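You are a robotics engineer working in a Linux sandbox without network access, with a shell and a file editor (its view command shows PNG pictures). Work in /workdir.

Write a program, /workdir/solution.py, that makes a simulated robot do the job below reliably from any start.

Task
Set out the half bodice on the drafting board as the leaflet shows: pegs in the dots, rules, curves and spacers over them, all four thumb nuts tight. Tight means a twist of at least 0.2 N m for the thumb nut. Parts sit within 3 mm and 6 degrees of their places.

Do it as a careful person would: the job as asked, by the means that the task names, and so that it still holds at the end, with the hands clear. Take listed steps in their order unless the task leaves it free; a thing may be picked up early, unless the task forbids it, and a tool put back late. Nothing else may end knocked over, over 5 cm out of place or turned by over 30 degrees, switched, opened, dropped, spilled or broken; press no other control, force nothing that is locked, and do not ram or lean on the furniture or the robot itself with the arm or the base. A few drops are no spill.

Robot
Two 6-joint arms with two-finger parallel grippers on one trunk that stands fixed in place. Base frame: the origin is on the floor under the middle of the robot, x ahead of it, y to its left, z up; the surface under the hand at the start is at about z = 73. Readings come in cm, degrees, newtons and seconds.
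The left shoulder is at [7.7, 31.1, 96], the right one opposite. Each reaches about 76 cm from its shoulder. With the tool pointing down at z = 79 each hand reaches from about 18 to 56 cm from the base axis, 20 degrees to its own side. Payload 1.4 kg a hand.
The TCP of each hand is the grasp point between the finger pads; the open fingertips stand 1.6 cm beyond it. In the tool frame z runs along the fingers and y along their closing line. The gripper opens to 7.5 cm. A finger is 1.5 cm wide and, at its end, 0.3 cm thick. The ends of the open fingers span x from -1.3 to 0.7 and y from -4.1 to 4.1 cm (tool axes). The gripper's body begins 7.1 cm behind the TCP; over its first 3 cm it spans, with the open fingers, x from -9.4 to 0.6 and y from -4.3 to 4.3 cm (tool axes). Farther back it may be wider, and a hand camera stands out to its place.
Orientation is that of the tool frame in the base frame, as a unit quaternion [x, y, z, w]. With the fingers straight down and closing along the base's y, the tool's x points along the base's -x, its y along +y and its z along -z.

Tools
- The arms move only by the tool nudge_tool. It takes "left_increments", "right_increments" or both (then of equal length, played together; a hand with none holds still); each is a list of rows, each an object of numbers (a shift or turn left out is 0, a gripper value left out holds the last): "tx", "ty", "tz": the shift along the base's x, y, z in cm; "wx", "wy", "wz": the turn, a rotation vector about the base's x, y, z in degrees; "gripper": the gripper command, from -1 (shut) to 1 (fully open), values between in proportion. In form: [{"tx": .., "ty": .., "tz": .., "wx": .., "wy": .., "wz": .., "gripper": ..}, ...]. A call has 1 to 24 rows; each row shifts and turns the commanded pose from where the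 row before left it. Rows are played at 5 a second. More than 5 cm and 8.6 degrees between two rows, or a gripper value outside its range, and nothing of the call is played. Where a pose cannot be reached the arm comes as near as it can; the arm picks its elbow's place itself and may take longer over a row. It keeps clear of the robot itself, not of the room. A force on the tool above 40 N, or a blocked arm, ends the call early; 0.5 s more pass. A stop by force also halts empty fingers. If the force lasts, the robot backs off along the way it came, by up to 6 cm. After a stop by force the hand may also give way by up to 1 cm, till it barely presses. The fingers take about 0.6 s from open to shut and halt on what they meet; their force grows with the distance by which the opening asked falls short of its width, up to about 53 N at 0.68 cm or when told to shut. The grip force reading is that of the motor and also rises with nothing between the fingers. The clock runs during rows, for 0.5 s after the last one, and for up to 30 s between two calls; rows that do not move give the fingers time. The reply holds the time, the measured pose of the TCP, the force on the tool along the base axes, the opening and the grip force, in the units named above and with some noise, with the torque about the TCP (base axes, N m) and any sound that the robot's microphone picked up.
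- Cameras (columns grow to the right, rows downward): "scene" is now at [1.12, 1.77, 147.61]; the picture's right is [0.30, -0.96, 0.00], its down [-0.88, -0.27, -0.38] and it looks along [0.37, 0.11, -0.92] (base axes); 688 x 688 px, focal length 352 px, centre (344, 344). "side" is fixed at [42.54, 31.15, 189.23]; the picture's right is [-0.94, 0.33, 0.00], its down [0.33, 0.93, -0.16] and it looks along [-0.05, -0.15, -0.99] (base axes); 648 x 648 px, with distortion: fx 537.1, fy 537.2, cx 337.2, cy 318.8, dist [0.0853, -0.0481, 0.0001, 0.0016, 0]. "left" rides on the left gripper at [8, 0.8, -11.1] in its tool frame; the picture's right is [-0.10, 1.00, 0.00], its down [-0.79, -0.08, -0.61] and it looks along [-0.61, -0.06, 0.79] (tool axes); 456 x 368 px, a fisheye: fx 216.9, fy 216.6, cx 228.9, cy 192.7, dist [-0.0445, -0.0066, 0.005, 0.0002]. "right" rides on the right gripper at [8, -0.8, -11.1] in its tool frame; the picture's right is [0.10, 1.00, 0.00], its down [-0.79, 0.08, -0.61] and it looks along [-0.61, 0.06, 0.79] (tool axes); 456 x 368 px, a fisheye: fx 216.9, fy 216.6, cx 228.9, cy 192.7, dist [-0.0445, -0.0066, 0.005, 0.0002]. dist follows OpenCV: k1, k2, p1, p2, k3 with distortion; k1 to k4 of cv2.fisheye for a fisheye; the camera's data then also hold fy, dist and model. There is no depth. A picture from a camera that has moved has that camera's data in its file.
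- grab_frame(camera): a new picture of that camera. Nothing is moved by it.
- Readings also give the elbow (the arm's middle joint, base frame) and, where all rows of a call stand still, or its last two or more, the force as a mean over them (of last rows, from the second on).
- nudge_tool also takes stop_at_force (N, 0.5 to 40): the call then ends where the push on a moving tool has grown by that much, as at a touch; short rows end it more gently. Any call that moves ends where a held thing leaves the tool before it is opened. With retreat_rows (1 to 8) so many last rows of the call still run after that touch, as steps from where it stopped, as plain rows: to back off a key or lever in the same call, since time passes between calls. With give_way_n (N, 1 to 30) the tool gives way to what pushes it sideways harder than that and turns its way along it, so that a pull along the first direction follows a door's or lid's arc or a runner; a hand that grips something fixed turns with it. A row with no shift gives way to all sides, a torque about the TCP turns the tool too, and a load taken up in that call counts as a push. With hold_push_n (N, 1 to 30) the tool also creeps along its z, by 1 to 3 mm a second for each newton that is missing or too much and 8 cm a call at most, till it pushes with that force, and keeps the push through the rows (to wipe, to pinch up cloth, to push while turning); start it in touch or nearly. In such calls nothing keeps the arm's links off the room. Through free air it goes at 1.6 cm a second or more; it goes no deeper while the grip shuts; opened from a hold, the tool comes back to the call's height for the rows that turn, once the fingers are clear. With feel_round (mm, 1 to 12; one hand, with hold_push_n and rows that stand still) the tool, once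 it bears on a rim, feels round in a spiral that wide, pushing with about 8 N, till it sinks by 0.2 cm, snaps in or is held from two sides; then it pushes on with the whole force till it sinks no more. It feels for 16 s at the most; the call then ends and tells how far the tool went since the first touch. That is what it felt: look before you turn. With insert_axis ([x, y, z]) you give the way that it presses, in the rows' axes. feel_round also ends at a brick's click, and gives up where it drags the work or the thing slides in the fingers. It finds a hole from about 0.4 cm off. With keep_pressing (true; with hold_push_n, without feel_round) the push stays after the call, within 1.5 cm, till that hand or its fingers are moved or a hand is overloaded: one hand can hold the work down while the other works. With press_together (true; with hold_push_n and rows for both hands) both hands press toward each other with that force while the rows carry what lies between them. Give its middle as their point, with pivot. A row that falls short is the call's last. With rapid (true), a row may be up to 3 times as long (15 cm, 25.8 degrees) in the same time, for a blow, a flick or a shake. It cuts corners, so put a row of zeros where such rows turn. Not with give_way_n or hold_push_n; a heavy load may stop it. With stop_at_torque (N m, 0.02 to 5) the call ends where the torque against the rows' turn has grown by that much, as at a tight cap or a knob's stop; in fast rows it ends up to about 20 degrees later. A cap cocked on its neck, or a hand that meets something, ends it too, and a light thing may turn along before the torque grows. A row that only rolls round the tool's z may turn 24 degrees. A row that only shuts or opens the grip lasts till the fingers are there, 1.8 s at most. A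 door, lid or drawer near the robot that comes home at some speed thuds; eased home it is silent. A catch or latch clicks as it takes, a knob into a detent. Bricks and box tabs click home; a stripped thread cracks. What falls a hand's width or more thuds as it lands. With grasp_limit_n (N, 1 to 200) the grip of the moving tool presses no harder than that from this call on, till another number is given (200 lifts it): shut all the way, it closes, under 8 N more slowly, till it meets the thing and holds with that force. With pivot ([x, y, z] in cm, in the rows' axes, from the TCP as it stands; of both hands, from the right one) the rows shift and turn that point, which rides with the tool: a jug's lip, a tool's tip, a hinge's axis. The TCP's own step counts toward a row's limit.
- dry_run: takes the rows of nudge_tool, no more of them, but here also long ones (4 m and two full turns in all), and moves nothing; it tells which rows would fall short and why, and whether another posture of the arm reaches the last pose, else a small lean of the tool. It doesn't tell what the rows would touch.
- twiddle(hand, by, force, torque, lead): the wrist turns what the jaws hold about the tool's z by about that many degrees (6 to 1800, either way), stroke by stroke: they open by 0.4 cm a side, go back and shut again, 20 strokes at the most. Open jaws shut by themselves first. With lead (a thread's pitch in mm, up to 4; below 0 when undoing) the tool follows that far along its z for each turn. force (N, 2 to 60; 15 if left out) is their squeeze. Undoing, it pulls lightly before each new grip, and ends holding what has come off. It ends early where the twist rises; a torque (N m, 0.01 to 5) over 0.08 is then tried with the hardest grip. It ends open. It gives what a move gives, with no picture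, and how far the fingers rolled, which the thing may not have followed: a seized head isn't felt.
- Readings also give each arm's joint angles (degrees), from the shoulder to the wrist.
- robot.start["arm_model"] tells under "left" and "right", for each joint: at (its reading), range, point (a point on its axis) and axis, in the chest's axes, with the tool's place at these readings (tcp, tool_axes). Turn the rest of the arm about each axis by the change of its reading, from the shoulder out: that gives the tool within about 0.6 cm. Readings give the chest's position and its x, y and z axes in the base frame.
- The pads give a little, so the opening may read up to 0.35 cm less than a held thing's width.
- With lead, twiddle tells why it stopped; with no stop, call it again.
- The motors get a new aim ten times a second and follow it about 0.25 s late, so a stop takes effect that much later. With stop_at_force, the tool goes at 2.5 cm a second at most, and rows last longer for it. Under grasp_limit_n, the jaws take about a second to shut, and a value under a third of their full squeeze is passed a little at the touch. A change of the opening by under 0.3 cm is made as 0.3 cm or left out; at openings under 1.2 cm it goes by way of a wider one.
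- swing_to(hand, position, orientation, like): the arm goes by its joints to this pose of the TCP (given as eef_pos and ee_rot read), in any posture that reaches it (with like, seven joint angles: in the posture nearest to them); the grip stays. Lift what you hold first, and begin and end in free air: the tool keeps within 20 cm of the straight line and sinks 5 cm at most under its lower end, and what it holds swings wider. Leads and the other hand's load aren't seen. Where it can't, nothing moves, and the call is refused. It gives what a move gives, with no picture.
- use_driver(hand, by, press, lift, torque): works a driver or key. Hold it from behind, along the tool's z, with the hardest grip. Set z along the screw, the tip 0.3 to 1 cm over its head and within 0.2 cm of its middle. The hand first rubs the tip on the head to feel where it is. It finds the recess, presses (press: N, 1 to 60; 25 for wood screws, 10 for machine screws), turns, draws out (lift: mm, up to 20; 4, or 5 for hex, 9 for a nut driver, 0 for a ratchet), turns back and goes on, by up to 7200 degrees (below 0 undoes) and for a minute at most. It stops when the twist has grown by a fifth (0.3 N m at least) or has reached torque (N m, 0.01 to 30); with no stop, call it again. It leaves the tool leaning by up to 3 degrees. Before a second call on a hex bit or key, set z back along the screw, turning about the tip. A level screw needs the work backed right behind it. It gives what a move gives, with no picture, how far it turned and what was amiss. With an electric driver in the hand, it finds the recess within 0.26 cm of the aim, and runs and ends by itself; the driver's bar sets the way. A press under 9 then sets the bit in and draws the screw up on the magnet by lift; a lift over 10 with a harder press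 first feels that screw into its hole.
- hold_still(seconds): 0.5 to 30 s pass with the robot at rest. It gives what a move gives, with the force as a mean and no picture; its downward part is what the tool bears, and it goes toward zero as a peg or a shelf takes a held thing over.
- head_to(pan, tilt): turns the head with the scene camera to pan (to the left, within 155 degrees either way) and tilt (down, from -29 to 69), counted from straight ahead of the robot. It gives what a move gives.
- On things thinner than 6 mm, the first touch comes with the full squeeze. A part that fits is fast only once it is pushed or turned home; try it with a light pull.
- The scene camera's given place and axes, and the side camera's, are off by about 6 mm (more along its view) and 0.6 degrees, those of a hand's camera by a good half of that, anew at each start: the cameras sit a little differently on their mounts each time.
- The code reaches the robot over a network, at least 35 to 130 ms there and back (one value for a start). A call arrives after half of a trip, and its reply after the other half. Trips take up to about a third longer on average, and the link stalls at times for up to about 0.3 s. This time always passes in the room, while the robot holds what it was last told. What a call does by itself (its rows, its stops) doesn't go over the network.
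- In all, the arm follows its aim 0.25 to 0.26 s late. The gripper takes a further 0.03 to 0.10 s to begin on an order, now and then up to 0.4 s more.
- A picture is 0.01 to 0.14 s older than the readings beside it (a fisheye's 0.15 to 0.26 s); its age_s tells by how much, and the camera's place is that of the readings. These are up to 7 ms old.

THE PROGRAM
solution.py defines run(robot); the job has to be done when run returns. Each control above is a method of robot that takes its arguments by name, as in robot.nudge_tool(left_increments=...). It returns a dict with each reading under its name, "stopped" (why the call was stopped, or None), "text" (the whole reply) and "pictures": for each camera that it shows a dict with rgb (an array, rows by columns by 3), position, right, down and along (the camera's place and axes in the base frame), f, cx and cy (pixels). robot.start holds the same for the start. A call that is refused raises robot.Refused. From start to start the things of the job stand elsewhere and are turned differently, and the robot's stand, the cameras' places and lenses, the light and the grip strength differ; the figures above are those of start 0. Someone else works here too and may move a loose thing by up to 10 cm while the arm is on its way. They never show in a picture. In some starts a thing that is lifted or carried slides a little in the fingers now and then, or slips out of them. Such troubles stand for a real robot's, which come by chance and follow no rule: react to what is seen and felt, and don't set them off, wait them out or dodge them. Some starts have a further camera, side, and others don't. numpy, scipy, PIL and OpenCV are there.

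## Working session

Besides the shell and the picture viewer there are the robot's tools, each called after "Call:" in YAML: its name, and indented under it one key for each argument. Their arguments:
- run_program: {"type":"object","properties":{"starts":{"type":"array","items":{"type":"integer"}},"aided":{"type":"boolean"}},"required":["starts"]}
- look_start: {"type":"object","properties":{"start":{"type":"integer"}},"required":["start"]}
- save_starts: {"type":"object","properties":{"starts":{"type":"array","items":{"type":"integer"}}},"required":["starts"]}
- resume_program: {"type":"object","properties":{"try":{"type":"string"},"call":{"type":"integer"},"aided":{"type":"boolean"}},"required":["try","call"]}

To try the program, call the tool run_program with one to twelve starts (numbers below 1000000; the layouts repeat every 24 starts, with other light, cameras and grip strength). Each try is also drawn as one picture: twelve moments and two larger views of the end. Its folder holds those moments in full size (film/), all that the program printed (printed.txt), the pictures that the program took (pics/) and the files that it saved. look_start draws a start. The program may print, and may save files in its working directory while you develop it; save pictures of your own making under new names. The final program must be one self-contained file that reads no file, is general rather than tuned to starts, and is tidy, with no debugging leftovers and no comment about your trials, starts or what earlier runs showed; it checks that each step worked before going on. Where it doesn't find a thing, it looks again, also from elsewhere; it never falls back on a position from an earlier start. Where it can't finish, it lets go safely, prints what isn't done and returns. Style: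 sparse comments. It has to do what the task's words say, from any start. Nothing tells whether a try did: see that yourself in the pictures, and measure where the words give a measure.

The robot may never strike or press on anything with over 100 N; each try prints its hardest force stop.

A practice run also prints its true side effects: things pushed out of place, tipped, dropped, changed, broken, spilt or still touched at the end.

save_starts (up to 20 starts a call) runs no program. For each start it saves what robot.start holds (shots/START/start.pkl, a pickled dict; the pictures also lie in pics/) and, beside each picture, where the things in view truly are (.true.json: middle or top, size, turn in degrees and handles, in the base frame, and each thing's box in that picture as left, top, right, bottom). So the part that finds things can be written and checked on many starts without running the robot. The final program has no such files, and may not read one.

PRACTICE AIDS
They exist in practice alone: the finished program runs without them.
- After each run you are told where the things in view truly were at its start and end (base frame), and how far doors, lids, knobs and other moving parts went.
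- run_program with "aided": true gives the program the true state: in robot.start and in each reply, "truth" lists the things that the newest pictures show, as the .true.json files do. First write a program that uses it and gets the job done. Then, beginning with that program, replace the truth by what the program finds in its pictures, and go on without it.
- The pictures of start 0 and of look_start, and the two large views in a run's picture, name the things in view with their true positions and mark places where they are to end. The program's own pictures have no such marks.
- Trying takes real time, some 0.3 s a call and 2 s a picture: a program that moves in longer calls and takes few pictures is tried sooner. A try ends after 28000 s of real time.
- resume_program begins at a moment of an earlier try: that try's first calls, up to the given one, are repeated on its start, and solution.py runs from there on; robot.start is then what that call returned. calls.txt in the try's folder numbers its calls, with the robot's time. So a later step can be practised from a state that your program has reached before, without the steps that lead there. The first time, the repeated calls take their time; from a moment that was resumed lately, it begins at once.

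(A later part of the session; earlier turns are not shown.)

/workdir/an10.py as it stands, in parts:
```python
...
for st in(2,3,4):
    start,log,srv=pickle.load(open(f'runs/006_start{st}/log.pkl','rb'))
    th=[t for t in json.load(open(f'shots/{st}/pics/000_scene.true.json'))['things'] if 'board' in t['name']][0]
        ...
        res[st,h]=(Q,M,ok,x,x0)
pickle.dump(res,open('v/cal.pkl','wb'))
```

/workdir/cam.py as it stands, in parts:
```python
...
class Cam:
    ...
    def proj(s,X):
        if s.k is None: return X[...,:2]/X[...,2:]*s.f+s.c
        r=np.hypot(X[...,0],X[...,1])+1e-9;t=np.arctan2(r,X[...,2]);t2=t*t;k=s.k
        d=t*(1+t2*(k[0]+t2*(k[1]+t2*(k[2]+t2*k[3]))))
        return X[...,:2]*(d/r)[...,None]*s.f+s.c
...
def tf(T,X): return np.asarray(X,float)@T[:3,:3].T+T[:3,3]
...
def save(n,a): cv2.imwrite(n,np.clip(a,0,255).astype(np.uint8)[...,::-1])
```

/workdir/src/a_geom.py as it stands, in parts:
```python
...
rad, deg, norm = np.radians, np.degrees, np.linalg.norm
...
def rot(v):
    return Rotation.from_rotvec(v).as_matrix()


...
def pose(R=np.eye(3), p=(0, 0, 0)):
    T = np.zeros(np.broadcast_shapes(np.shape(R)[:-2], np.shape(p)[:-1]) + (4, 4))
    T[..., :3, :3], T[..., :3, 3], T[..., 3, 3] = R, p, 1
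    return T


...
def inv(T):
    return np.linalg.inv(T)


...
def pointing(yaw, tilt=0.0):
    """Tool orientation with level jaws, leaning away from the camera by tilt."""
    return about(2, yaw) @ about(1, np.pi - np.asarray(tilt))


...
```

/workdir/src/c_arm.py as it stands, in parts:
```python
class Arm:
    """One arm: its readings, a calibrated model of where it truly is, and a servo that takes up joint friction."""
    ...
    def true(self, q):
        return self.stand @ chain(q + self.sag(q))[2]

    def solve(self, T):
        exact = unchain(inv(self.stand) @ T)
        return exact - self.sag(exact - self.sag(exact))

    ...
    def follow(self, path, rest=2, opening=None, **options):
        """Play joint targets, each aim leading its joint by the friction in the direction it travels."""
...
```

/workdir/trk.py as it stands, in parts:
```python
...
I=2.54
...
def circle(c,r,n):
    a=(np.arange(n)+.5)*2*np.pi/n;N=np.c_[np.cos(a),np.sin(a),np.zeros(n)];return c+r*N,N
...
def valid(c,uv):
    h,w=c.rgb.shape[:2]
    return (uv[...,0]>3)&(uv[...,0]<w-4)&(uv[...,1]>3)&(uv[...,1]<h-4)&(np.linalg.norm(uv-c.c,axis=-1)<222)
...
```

View /workdir/v/a.png

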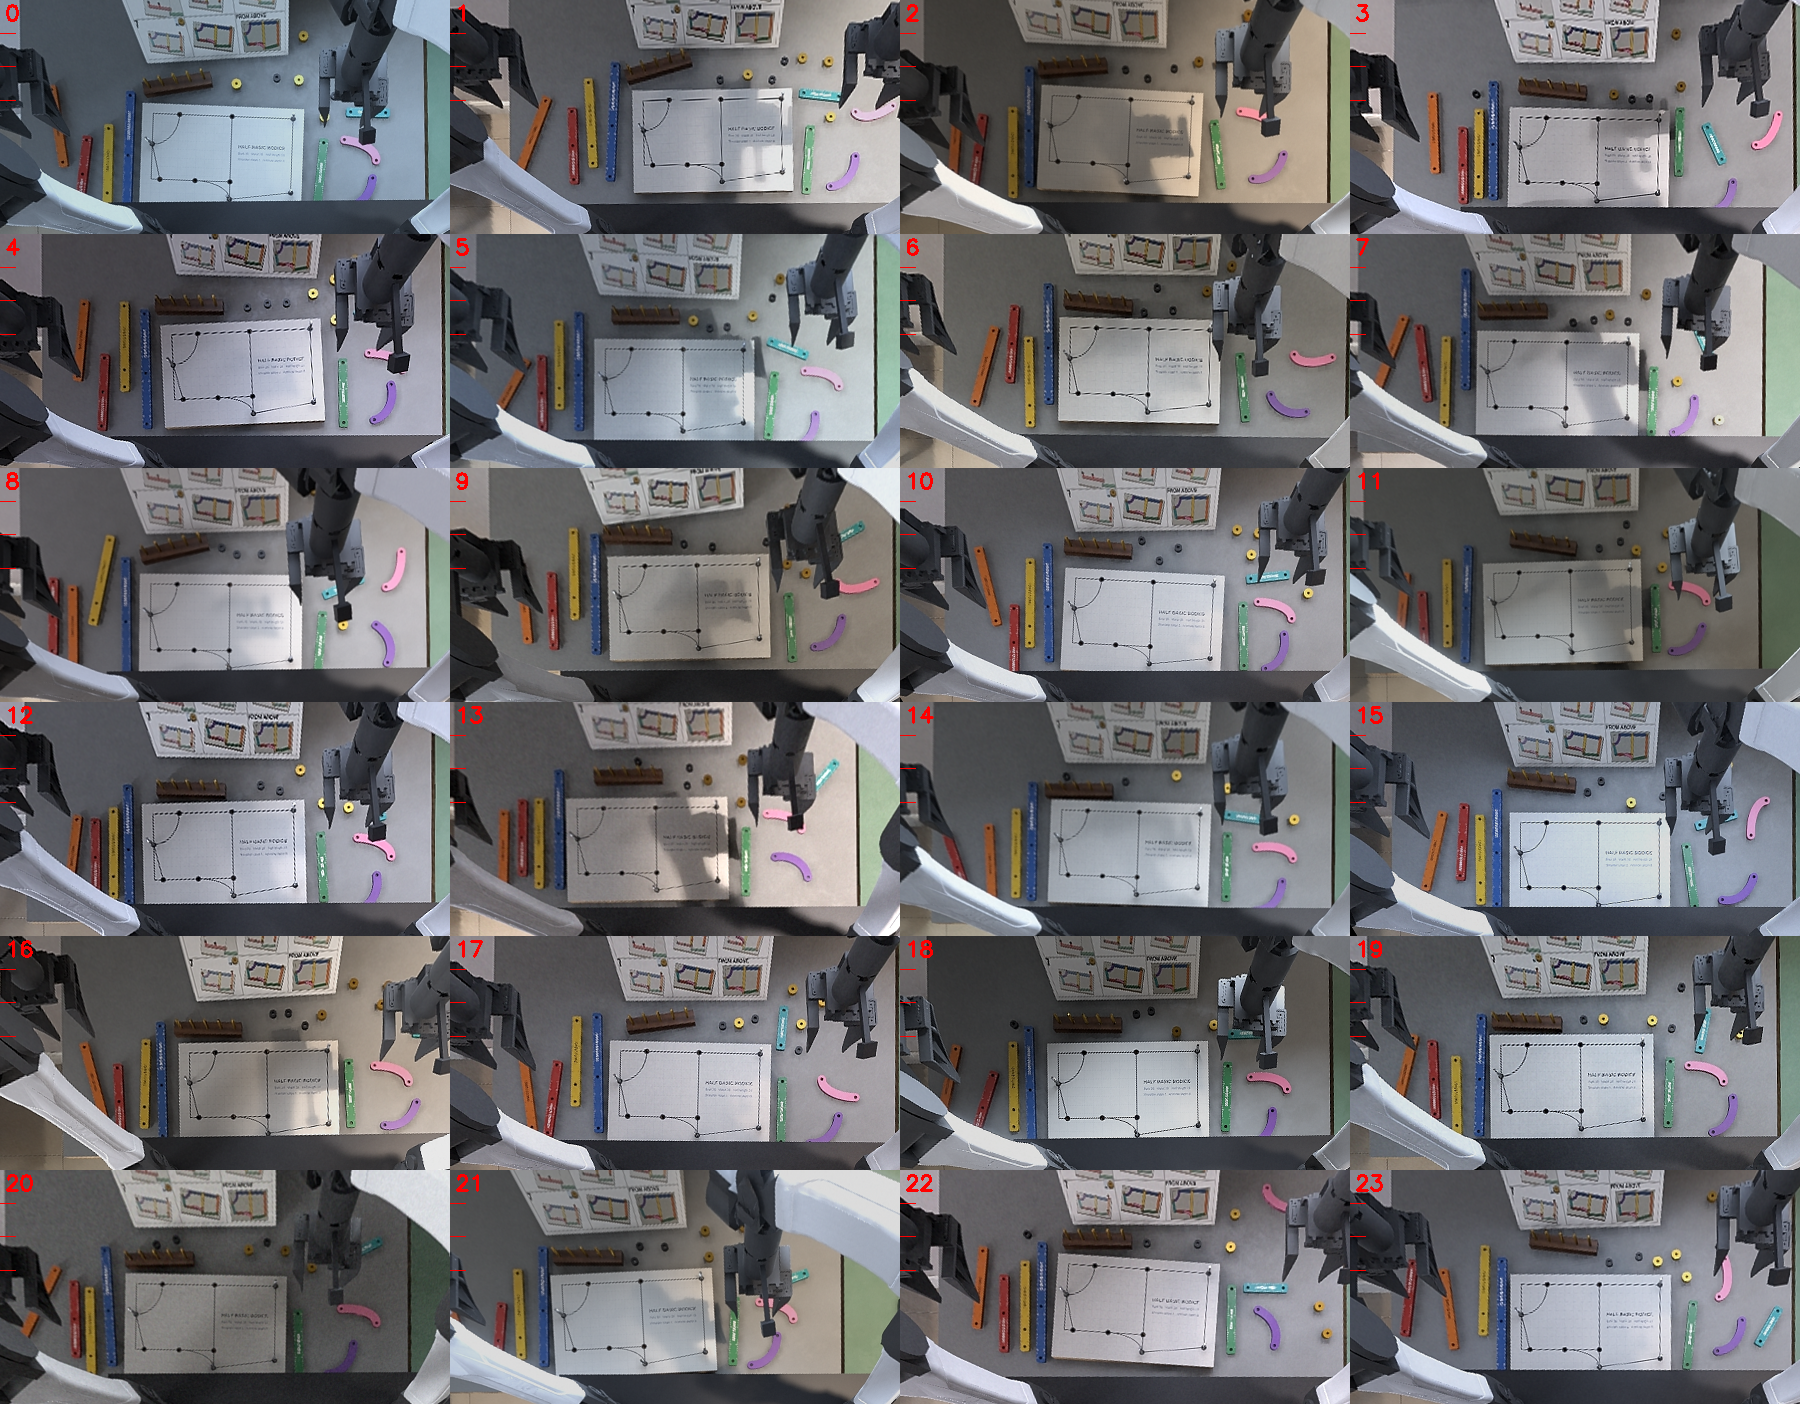

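```bash
cd /workdir; cat > an12.py <<'EOF'
import pickle
from trk import *
s,log=pickle.load(open('runs/005_start0/log.pkl','rb'))
ims=[];last=None
for tag,cmd,r in log:
    if 'pictures' in r and r['pictures'] and 'right' in r['pictures'] and last is not None:
        c=Cam(r['pictures']['right']);M=inv(c.T)@tcp(last,'left');print(np.round(inv(M)[:3,3],1),last['left_gripper_width'])
        X,Z=np.meshgrid(np.arange(-16,15,.06),np.arange(-26,5,.06))
        uv=c.proj(tf(M,np.stack([X,0*X,Z],-1))).astype(np.float32)
        im=cv2.remap(c.img,uv[...,0],uv[...,1],cv2.INTER_CUBIC);im=255*(np.clip(im,0,255)/255)**.6
        for x in range(-15,15,5):
            for z in range(-25,5,5): cv2.circle(im,(int((x+16)/.06),int((z+26)/.06)),2,(255,0,0) if x and z else (0,255,0),-1)
        ims.append(im)
    if 'left_eef_pos' in r:last=r
save('v/a.png',np.hstack(ims[:3]))
EOF
python3 an12.py; python3 -c "
import pickle;s=pickle.load(open('shots/0/start.pkl','rb'));print(s['arm_model']['left'])"
```

```text
[ 11.9 -51.  -10.9] 7.5
[ 17.2 -51.   -4.8] 7.5
[ 18.6 -51.   -3. ] 7.5
[ 17.8 -48.8  -3.1] 7.5
{'at': [-33.22, 5.92, 0.0, 94.71, 79.37, 90.46, -32.89], 'range': [[-148.0, 173.0], [-88.0, 118.0], [0.0, 0.0], [2.0, 175.0], [-88.0, 88.0], [2.0, 178.0], [-118.0, 118.0]], 'point': [[6.0, 30.0, -4.09], [7.67, 31.09, 0.0], [7.67, 31.09, 0.0], [9.95, 32.59, 26.26], [31.02, 46.38, 27.64], [34.33, 48.55, 20.24], [31.01, 46.41, 16.71]], 'axis': [[0.0, 0.0, -1.0], [-0.5479, 0.8366, 0.0], [0.0, 0.0, 0.0], [-0.5479, 0.8366, 0.0], [-0.5479, 0.8366, 0.0], [0.8366, 0.5479, 0.0001], [0.0043, -0.0067, 1.0]], 'slides': [False, False, False, False, False, False, False], 'tcp': [26.55, 46.47, 3.63], 'tool_axes': [[-1.0, -0.0058, 0.0043], [-0.0058, 1.0, 0.0067], [-0.0043, 0.0067, -1.0]]}
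```

View /workdir/v/a.png

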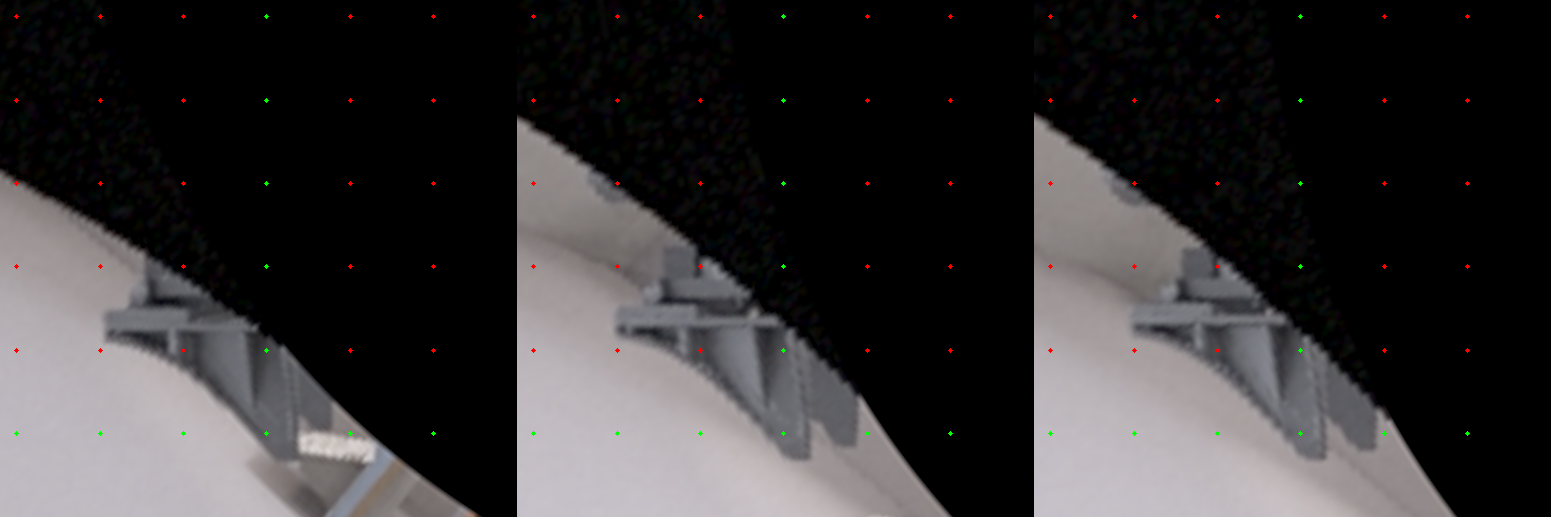

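```bash
cd /workdir; cat > exp5.py <<'EOF'

import pickle,time
def run(robot):
    A={h:Arm(robot,h) for h in('left','right')};out={}
    def go(a,q,**k):
        n=int(np.abs(deg(q-a.q)/[5,4,4,6,7,8]).max()*1.3)+1;t=np.arange(1,n+1)/n
        a.follow(a.q+np.outer(t*(1+t-t*t),q-a.q),**k)
        if a.reply['stopped'] or np.abs(deg(a.q-q)).max()>2:print(a.reply['stopped'],deg(a.q-q))
    for h,a in A.items():
        go(a,rad([a.side*85,0,97,80,0,0]))
    out['scene']=robot.grab_frame(camera='scene')['pictures']['scene']
    if abs(robot.start['left_eef_pos'][0]-26.54)<.02:
        a=A['left'];out['hand']=[]
        for q in([-20,-10,80,20,0,90],[-20,-10,80,20,0,-90],[-20,-10,80,20,0,0]):
            go(a,rad(q),rest=4,opening=3)
            out['hand'].append((a.reading,robot.grab_frame(camera='scene')['pictures']['scene']))
        go(a,a.solve(pose(pointing(0),[40,20,90])))
        for x in(28,26,24,22,20,18):
          for z in(76,80,84):
            d=np.array([x,15,z])-a.aim[:3,3]
            print(x,z,robot.dry_run(left_increments=[dict(tx=d[0],ty=d[1],tz=d[2])])['text'][:200])
    pickle.dump(out,open('log.pkl','wb'))
EOF
cat src/a_geom.py src/b_kin.py src/b_pic.py src/c_arm.py exp5.py > solution.py
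```

```text
(no output)
```

Call:
run_program:
  starts: [0,2,23]

```text
start 0: the program ran to its end; ended at 41 s after 31 calls; force stops 0; side effects: none; picture: runs/008_start0/film.png
truly, at the start (base frame, cm): drafting board middle [31.7, 17.3, 75.9], turned -93.0 degrees; brass peg middle [52.7, 38.1, 75.8], turned 99.0 degrees; brass peg middle [53.3, 34.2, 75.8], turned 99.0 degrees; brass peg middle [53.9, 30.2, 75.8], turned 99.0 degrees; brass peg middle [54.5, 26.3, 75.8], turned 99.0 degrees; brass peg middle [55.1, 22.3, 75.8], turned 99.0 degrees; blue centre line rule middle [34.4, 45.2, 73.4], turned -3.0 degrees; red armhole line rule middle [27.7, 58.7, 73.4], turned -7.0 degrees; green side seam rule middle [27.6, -11.7, 73.4], turned -6.0 degrees; yellow chest line rule middle [29.1, 51.3, 73.4], turned 178.0 degrees; orange waist line rule middle [42.0, 66.0, 73.4], turned 8.0 degrees; purple neckline curve middle [21.8, -23.1, 73.4], turned -95.0 degrees; teal shoulder rule middle [45.5, -26.1, 73.4], turned -92.0 degrees; pink armhole curve middle [34.3, -23.6, 73.4], turned -97.0 degrees; black spacer middle [56.1, 1.0, 73.4], turned 151.0 degrees; black spacer middle [58.7, -17.0, 73.4], turned 103.0 degrees
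truly, at the end (base frame, cm): drafting board middle [31.7, 17.3, 75.9], turned -93.0 degrees; brass peg middle [52.7, 38.1, 75.8], turned 99.0 degrees; brass peg middle [53.3, 34.2, 75.8], turned 99.0 degrees; brass peg middle [54.5, 26.3, 75.8], turned 99.0 degrees; brass peg middle [55.1, 22.3, 75.8], turned 99.0 degrees; blue centre line rule middle [34.4, 45.2, 73.4], turned -3.0 degrees; red armhole line rule middle [27.7, 58.7, 73.4], turned -7.0 degrees; green side seam rule middle [27.6, -11.7, 73.4], turned -6.0 degrees; yellow chest line rule middle [29.1, 51.3, 73.4], turned 178.0 degrees; orange waist line rule middle [42.0, 66.0, 73.4], turned 8.0 degrees; purple neckline curve middle [21.8, -23.1, 73.4], turned -95.0 degrees; teal shoulder rule middle [45.5, -26.1, 73.4], turned -92.0 degrees; pink armhole curve middle [34.3, -23.6, 73.4], turned -97.0 degrees; black spacer middle [56.1, 1.0, 73.4], turned 151.0 degrees; black spacer middle [58.7, -17.0, 73.4], turned 103.0 degrees; black spacer middle [50.7, -16.2, 73.4], turned -20.0 degrees
28 76 every row is in reach
28 80 every row is in reach
28 84 every row is in reach
26 76 every row is in reach
26 80 every row is in reach
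26 84 every row is in reach
24 76 every row is in reach
24 80 every row is in reach
24 84 every row is in reach
22 76 every row is in reach
22 80 every row is in reach
22 84 every row is in reach
20 76 every row is in reach
20 80 every row is in reach
20 84 every row is in reach
18 76 every row is in reach
18 80 every row is in reach
18 84 every row is in reach

start 2: the program ran to its end; ended at 12 s after 4 calls; force stops 0; side effects: none; picture: runs/008_start2/film.png
truly, at the start (base frame, cm): drafting board middle [36.7, 18.2, 75.9], turned -93.0 degrees; brass peg middle [57.9, 40.3, 75.8], turned 95.0 degrees; brass peg middle [58.3, 36.3, 75.8], turned 95.0 degrees; brass peg middle [58.6, 32.3, 75.8], turned 95.0 degrees; brass peg middle [59.0, 28.3, 75.8], turned 95.0 degrees; blue centre line rule middle [41.5, 45.5, 73.4], turned 0.0 degrees; red armhole line rule middle [33.8, 60.7, 73.4], turned -8.0 degrees; green side seam rule middle [33.5, -10.5, 73.4], turned 7.0 degrees; yellow chest line rule middle [33.9, 50.3, 73.4], turned -180.0 degrees; orange waist line rule middle [39.1, 67.2, 73.4], turned 176.0 degrees; purple neckline curve middle [29.9, -25.5, 73.4], turned -101.0 degrees; teal shoulder rule middle [55.9, -21.9, 73.4], turned 44.0 degrees; pink armhole curve middle [43.4, -22.1, 73.4], turned -94.0 degrees; black spacer middle [58.6, 17.0, 73.4], turned 78.0 degrees; black spacer middle [56.0, 10.4, 73.4], turned 124.0 degrees; black spacer middle [59.0, 2.5, 73.4], turned 105.0 degrees
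truly, at the end (base frame, cm): drafting board middle [36.7, 18.2, 75.9], turned -93.0 degrees; brass peg middle [57.9, 40.3, 75.8], turned 95.0 degrees; brass peg middle [58.3, 36.3, 75.8], turned 95.0 degrees; brass peg middle [58.6, 32.3, 75.8], turned 95.0 degrees; brass peg middle [59.0, 28.3, 75.8], turned 95.0 degrees; blue centre line rule middle [41.5, 45.5, 73.4], turned 0.0 degrees; red armhole line rule middle [33.8, 60.7, 73.4], turned -8.0 degrees; green side seam rule middle [33.5, -10.5, 73.4], turned 7.0 degrees; yellow chest line rule middle [33.9, 50.3, 73.4], turned -180.0 degrees; orange waist line rule middle [39.1, 67.2, 73.4], turned 176.0 degrees; purple neckline curve middle [29.9, -25.5, 73.4], turned -101.0 degrees; teal shoulder rule middle [55.9, -21.9, 73.4], turned 44.0 degrees; pink armhole curve middle [43.4, -22.1, 73.4], turned -94.0 degrees; black spacer middle [58.6, 17.0, 73.4], turned 78.0 degrees; black spacer middle [56.0, 10.4, 73.4], turned 124.0 degrees; black spacer middle [59.0, 2.5, 73.4], turned 105.0 degrees

start 23: the program ran to its end; ended at 12 s after 4 calls; force stops 0; side effects: none; picture: runs/008_start23/film.png
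truly, at the start (base frame, cm): drafting board middle [31.9, 12.0, 75.9], turned -90.0 degrees; brass peg middle [57.4, 28.1, 75.8], turned 84.0 degrees; brass peg middle [57.0, 24.1, 75.8], turned 84.0 degrees; brass peg middle [56.6, 20.1, 75.8], turned 84.0 degrees; brass peg middle [56.1, 16.2, 75.8], turned 84.0 degrees; brass peg middle [55.7, 12.2, 75.8], turned 84.0 degrees; blue centre line rule middle [35.0, 38.8, 73.4], turned 0.0 degrees; red armhole line rule middle [40.7, 66.5, 73.4], turned 173.0 degrees; green side seam rule middle [29.9, -17.5, 73.4], turned -6.0 degrees; yellow chest line rule middle [43.0, 44.1, 73.4], turned 178.0 degrees; orange waist line rule middle [37.4, 54.7, 73.4], turned 8.0 degrees; purple neckline curve middle [29.6, -29.4, 73.4], turned -88.0 degrees; teal shoulder rule middle [32.5, -41.2, 73.4], turned -30.0 degrees; pink armhole curve middle [46.9, -27.0, 73.4], turned -162.0 degrees; black spacer middle [53.4, -2.2, 73.4], turned 60.0 degrees; black spacer middle [51.5, 6.7, 73.4], turned 122.0 degrees
truly, at the end (base frame, cm): drafting board middle [31.9, 12.0, 75.9], turned -90.0 degrees; brass peg middle [57.4, 28.1, 75.8], turned 84.0 degrees; brass peg middle [57.0, 24.1, 75.8], turned 84.0 degrees; brass peg middle [56.6, 20.1, 75.8], turned 84.0 degrees; brass peg middle [56.1, 16.2, 75.8], turned 84.0 degrees; brass peg middle [55.7, 12.2, 75.8], turned 84.0 degrees; blue centre line rule middle [35.0, 38.8, 73.4], turned 0.0 degrees; red armhole line rule middle [40.7, 66.5, 73.4], turned 173.0 degrees; green side seam rule middle [29.9, -17.5, 73.4], turned -6.0 degrees; yellow chest line rule middle [43.0, 44.1, 73.4], turned 178.0 degrees; orange waist line rule middle [37.4, 54.7, 73.4], turned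 8.0 degrees; purple neckline curve middle [29.6, -29.4, 73.4], turned -88.0 degrees; teal shoulder rule middle [32.5, -41.2, 73.4], turned -30.0 degrees; pink armhole curve middle [46.9, -27.0, 73.4], turned -162.0 degrees; black spacer middle [53.4, -2.2, 73.4], turned 60.0 degrees; black spacer middle [51.5, 6.7, 73.4], turned 122.0 degrees
```

```bash
cd /workdir; cat > an13.py <<'EOF'
import pickle
from trk import *
o=pickle.load(open('runs/008_start0/log.pkl','rb'));ims=[]
for k,(T,p) in enumerate(o['hand']):
    c=Cam(p);M=inv(c.T)@T;print(np.round(inv(M)[:3,3],1))
    X,Z=np.meshgrid(np.arange(-16,15,.06),np.arange(-26,5,.06))
    uv=c.proj(tf(M,np.stack([X,0*X,Z] if k<2 else [0*X+5,X,Z],-1))).astype(np.float32)
    im=cv2.remap(c.img,uv[...,0],uv[...,1],cv2.INTER_CUBIC);im=255*(np.clip(im,0,255)/255)**.6
    for x in range(-15,15,5):
        for z in range(-25,5,5): cv2.circle(im,(int((x+16)/.06),int((z+26)/.06)),2,(255,0,0) if x and z else (0,255,0),-1)
    ims.append(im)
top=np.hstack(ims);ims=[]
for st in(2,23):
    c=Cam(pickle.load(open(f'runs/008_start{st}/log.pkl','rb'))['scene']);Tc=inv(c.T)
    X,Y=np.meshgrid(np.arange(90,0,-.2),np.arange(90,-65,-.2),indexing='ij')
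    uv=c.proj(tf(Tc,np.stack([X,Y,np.full_like(X,73.6)],-1))).astype(np.float32)
    im=cv2.remap(c.img,uv[...,0],uv[...,1],cv2.INTER_CUBIC);im*=220/np.percentile(im,98)
    for x in range(10,90,10):
        for y in range(-60,90,10): cv2.circle(im,(int((90-y)/.2),int((90-x)/.2)),1,(255,0,0),-1)
    ims.append(im)
b=np.hstack(ims);save('v/a.png',np.vstack([top[:,:1550],b[:,:1550]]))
EOF
python3 an13.py
```

```text
[-33.   11.6 -36.7]
[ 23.7 -11.5 -38.2]
[-16.  -28.3 -37. ]
```

View /workdir/v/a.png

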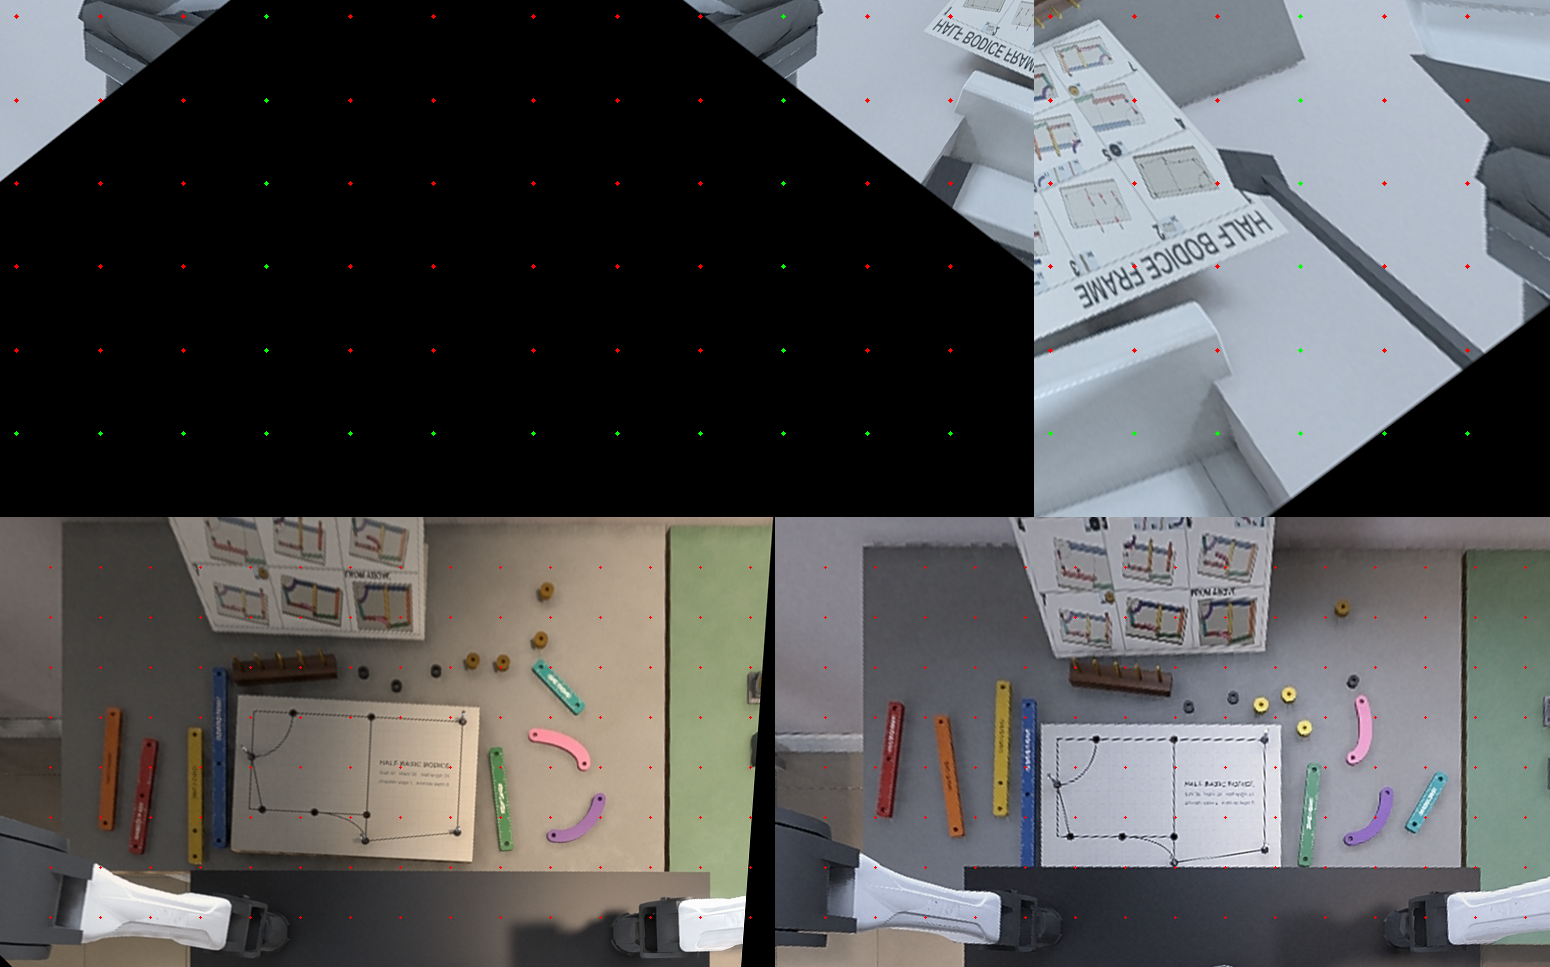

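```bash
cd /workdir; cat > an14.py <<'EOF'
import pickle
from trk import *
R=pickle.load(open('v/cal.pkl','rb'))
ims=[]
for st in(3,4):
  start,log,srv=pickle.load(open(f'runs/006_start{st}/log.pkl','rb'))
  for h in('left',):
    Q,M,ok,x,x0=R[st,h];L=[l for l in log if l[0]==h];B=pose(rot([0,0,x0[19]]),[x0[17],x0[18],75.2])
    sc=[]
    for l,m,o in zip(L,M,ok):
        if not o: continue
        C=B@inv(m);c=Cam(l[3]);P=np.array([[15.7,y,88] for y in range(-20,40,3)]);uv=c.proj(tf(inv(C),P))
        sc.append(((valid(c,uv)&(uv[:,1]<220)).sum(),c,C))
    sc.sort(key=lambda s:-s[0])
    for n,c,C in sc[:3]:
        im=cv2.resize(255*(c.img/255)**.6,None,fx=1.3,fy=1.3)
        for z,col in((89.3,(255,0,0)),(86,(0,255,0)),(73,(0,0,255))):
            for u in c.proj(tf(inv(C),[[15.7,y,z] for y in range(-40,42,2)])): cv2.circle(im,tuple(int(v*1.3) for v in u),1,col,-1)
        cv2.putText(im,str(np.round(C[:3,3])),(5,20),0,.6,(255,255,0),2);ims.append(im)
save('v/a.png',np.vstack([np.hstack(ims[:3]),np.hstack(ims[3:])]))
EOF
python3 an14.py
```

```text
(no output)
```

View /workdir/v/a.png

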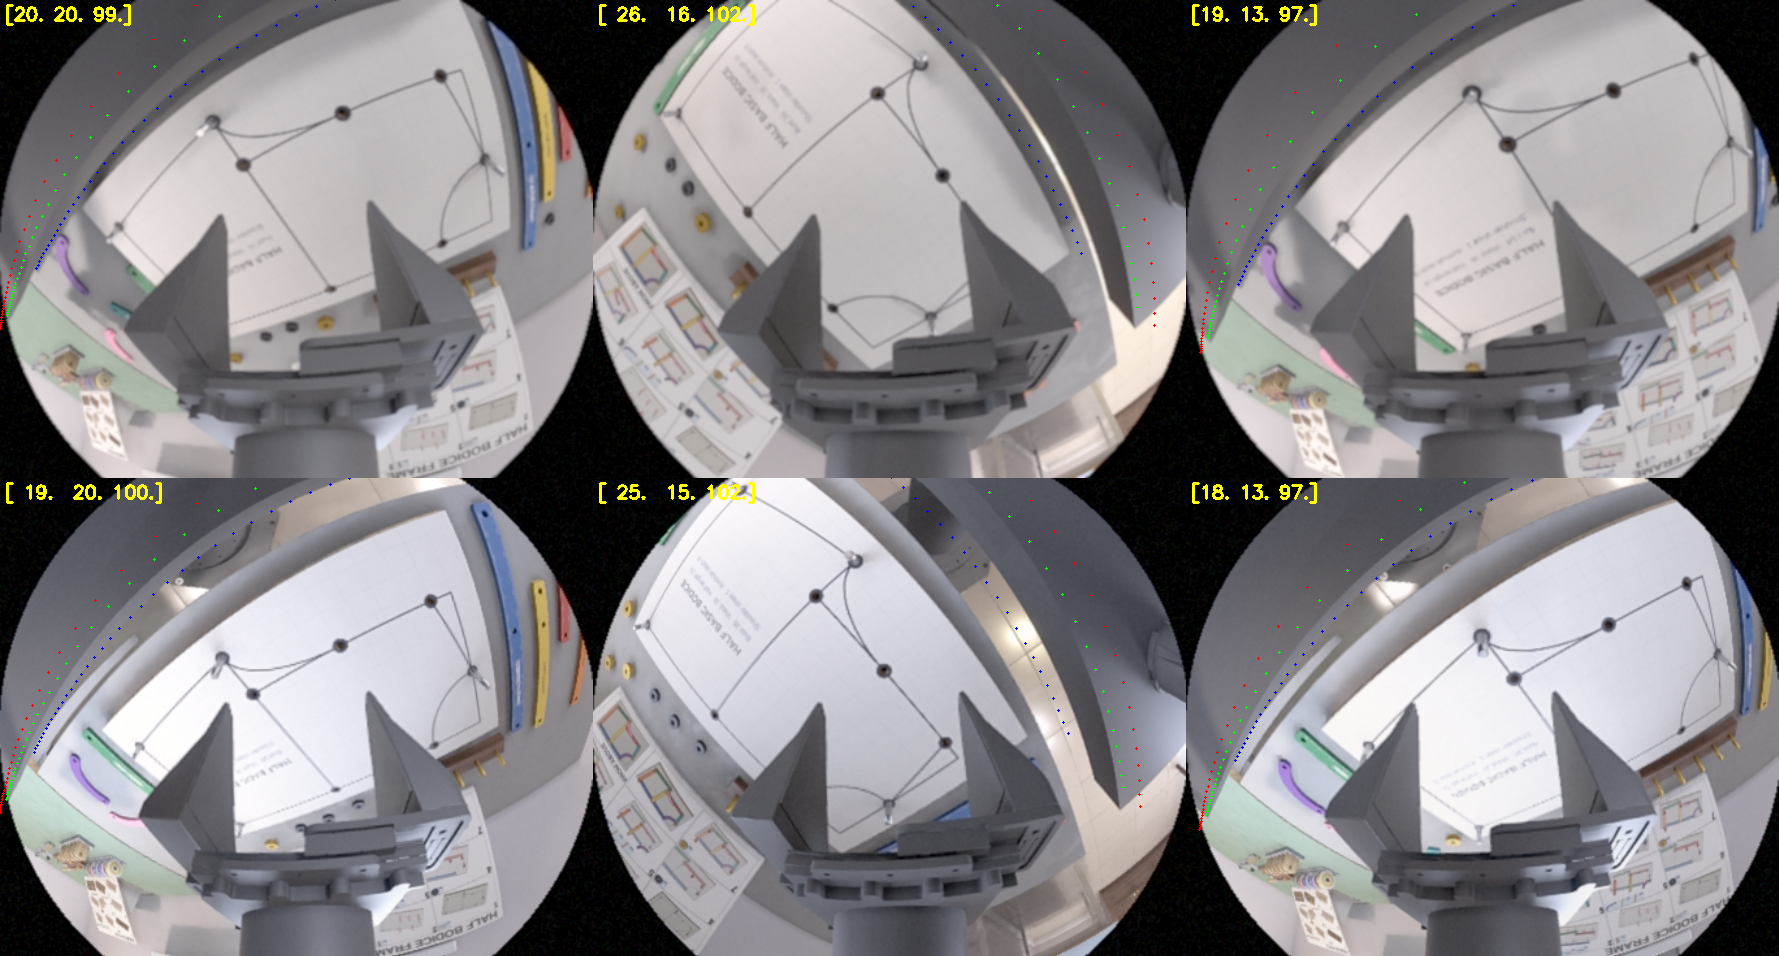

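```bash
cd /workdir; cat > an15.py <<'EOF'
import pickle,json,collections
from trk import *
np.set_printoptions(precision=2,suppress=True,linewidth=200)
D=collections.defaultdict(list)
H0=dict(red=28,orange=52,yellow=80,green=170,teal=215,blue=245,purple=293,pink=0,brass=70)
for st in range(24):
    s=pickle.load(open(f'shots/{st}/start.pkl','rb'))
    for cam in('scene','left','right'):
        c=Cam(s['pictures'][cam]);I=c.img.mean(2);m=(I>60)&(c.img.max(2)<250)
        wb=np.median(c.img[m]/I[m,None],0);im=c.img/wb;I=im.mean(2)
        a=(im[...,0]-im[...,1])/2**.5;b=(im[...,0]+im[...,1]-2*im[...,2])/6**.5
        hue=np.degrees(np.arctan2(b,a));sat=np.hypot(a,b)/(I+10)
        for t in json.load(open(f'shots/{st}/pics/000_{cam}.true.json'))['things']:
            n=t['name'].split()[0]
            if n not in H0 or n=='brass':continue
            l,u,r,d=t['box'];l,u=max(l,0),max(u,0);h=hue[u:d,l:r];S=sat[u:d,l:r];i=I[u:d,l:r]
            k=(np.abs((h-H0[n]+180)%360-180)<(13 if n in('red','orange','yellow') else 22))&(S>.15)&(i>25)
            if k.sum()>150: k&=S>np.percentile(S[k],40);D[n,cam=='scene'].append((np.median((h[k]-H0[n]+180)%360-180)+H0[n],np.median(S[k]),np.median(i[k])))
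for k in sorted(D): v=np.array(D[k]);print(k,len(v),'hue',np.percentile(v[:,0],[0,50,100]),'sat',np.percentile(v[:,1],[0,50,100]),'I',np.percentile(v[:,2],[0,50,100]))
EOF
python3 an15.py
```

```text
Traceback (most recent call last):
  File "/workdir/an15.py", line 16, in <module>
    l,u,r,d=t['box'];l,u=max(l,0),max(u,0);h=hue[u:d,l:r];S=sat[u:d,l:r];i=I[u:d,l:r]
            ~^^^^^^^
KeyError: 'box'
```

```bash
cd /workdir; sed -i "s/if n not in H0 or n=='brass':continue/if n not in H0 or n=='brass' or 'box' not in t:continue/" an15.py; python3 an15.py
```

```text
('blue', False) 48 hue [249.66 251.22 255.15] sat [0.28 0.5  0.63] I [ 54.64  77.82 135.33]
('blue', True) 24 hue [249.68 250.95 251.81] sat [0.47 0.56 0.63] I [ 51.06  77.   106.51]
('green', False) 35 hue [160.46 168.71 176.74] sat [0.22 0.32 0.4 ] I [ 53.36 112.7  154.33]
('green', True) 24 hue [153.91 172.22 180.18] sat [0.26 0.3  0.44] I [ 44.35 123.47 161.19]
('orange', False) 41 hue [46.67 51.75 53.58] sat [0.44 0.73 0.78] I [ 45.5   92.14 140.87]
('orange', True) 23 hue [48.33 52.05 53.35] sat [0.55 0.73 0.77] I [ 67.47  94.97 124.26]
('pink', False) 24 hue [-0.97  6.27 13.89] sat [0.19 0.26 0.37] I [104.51 196.98 220.76]
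('pink', True) 21 hue [-8.46  3.6  17.15] sat [0.19 0.26 0.39] I [ 87.8  203.5  224.82]
('purple', False) 28 hue [293.09 301.35 310.99] sat [0.21 0.29 0.38] I [ 72.31 158.36 204.29]
('purple', True) 24 hue [292.36 299.46 312.36] sat [0.2  0.32 0.42] I [ 62.39 156.46 212.91]
('red', False) 38 hue [27.61 31.37 32.96] sat [0.4  0.71 0.77] I [ 50.85  74.94 113.03]
('red', True) 24 hue [29.53 30.69 32.06] sat [0.57 0.7  0.79] I [52.   73.41 94.27]
('teal', False) 21 hue [205.35 212.97 215.54] sat [0.24 0.37 0.48] I [ 86.37 148.02 193.29]
('teal', True) 16 hue [201.77 214.49 216.63] sat [0.33 0.38 0.42] I [ 58.45 154.88 180.64]
('yellow', False) 48 hue [71.62 75.87 77.85] sat [0.41 0.61 0.68] I [ 67.75 108.73 183.48]
('yellow', True) 24 hue [74.92 76.84 78.35] sat [0.56 0.63 0.65] I [ 77.05 113.54 159.81]
```

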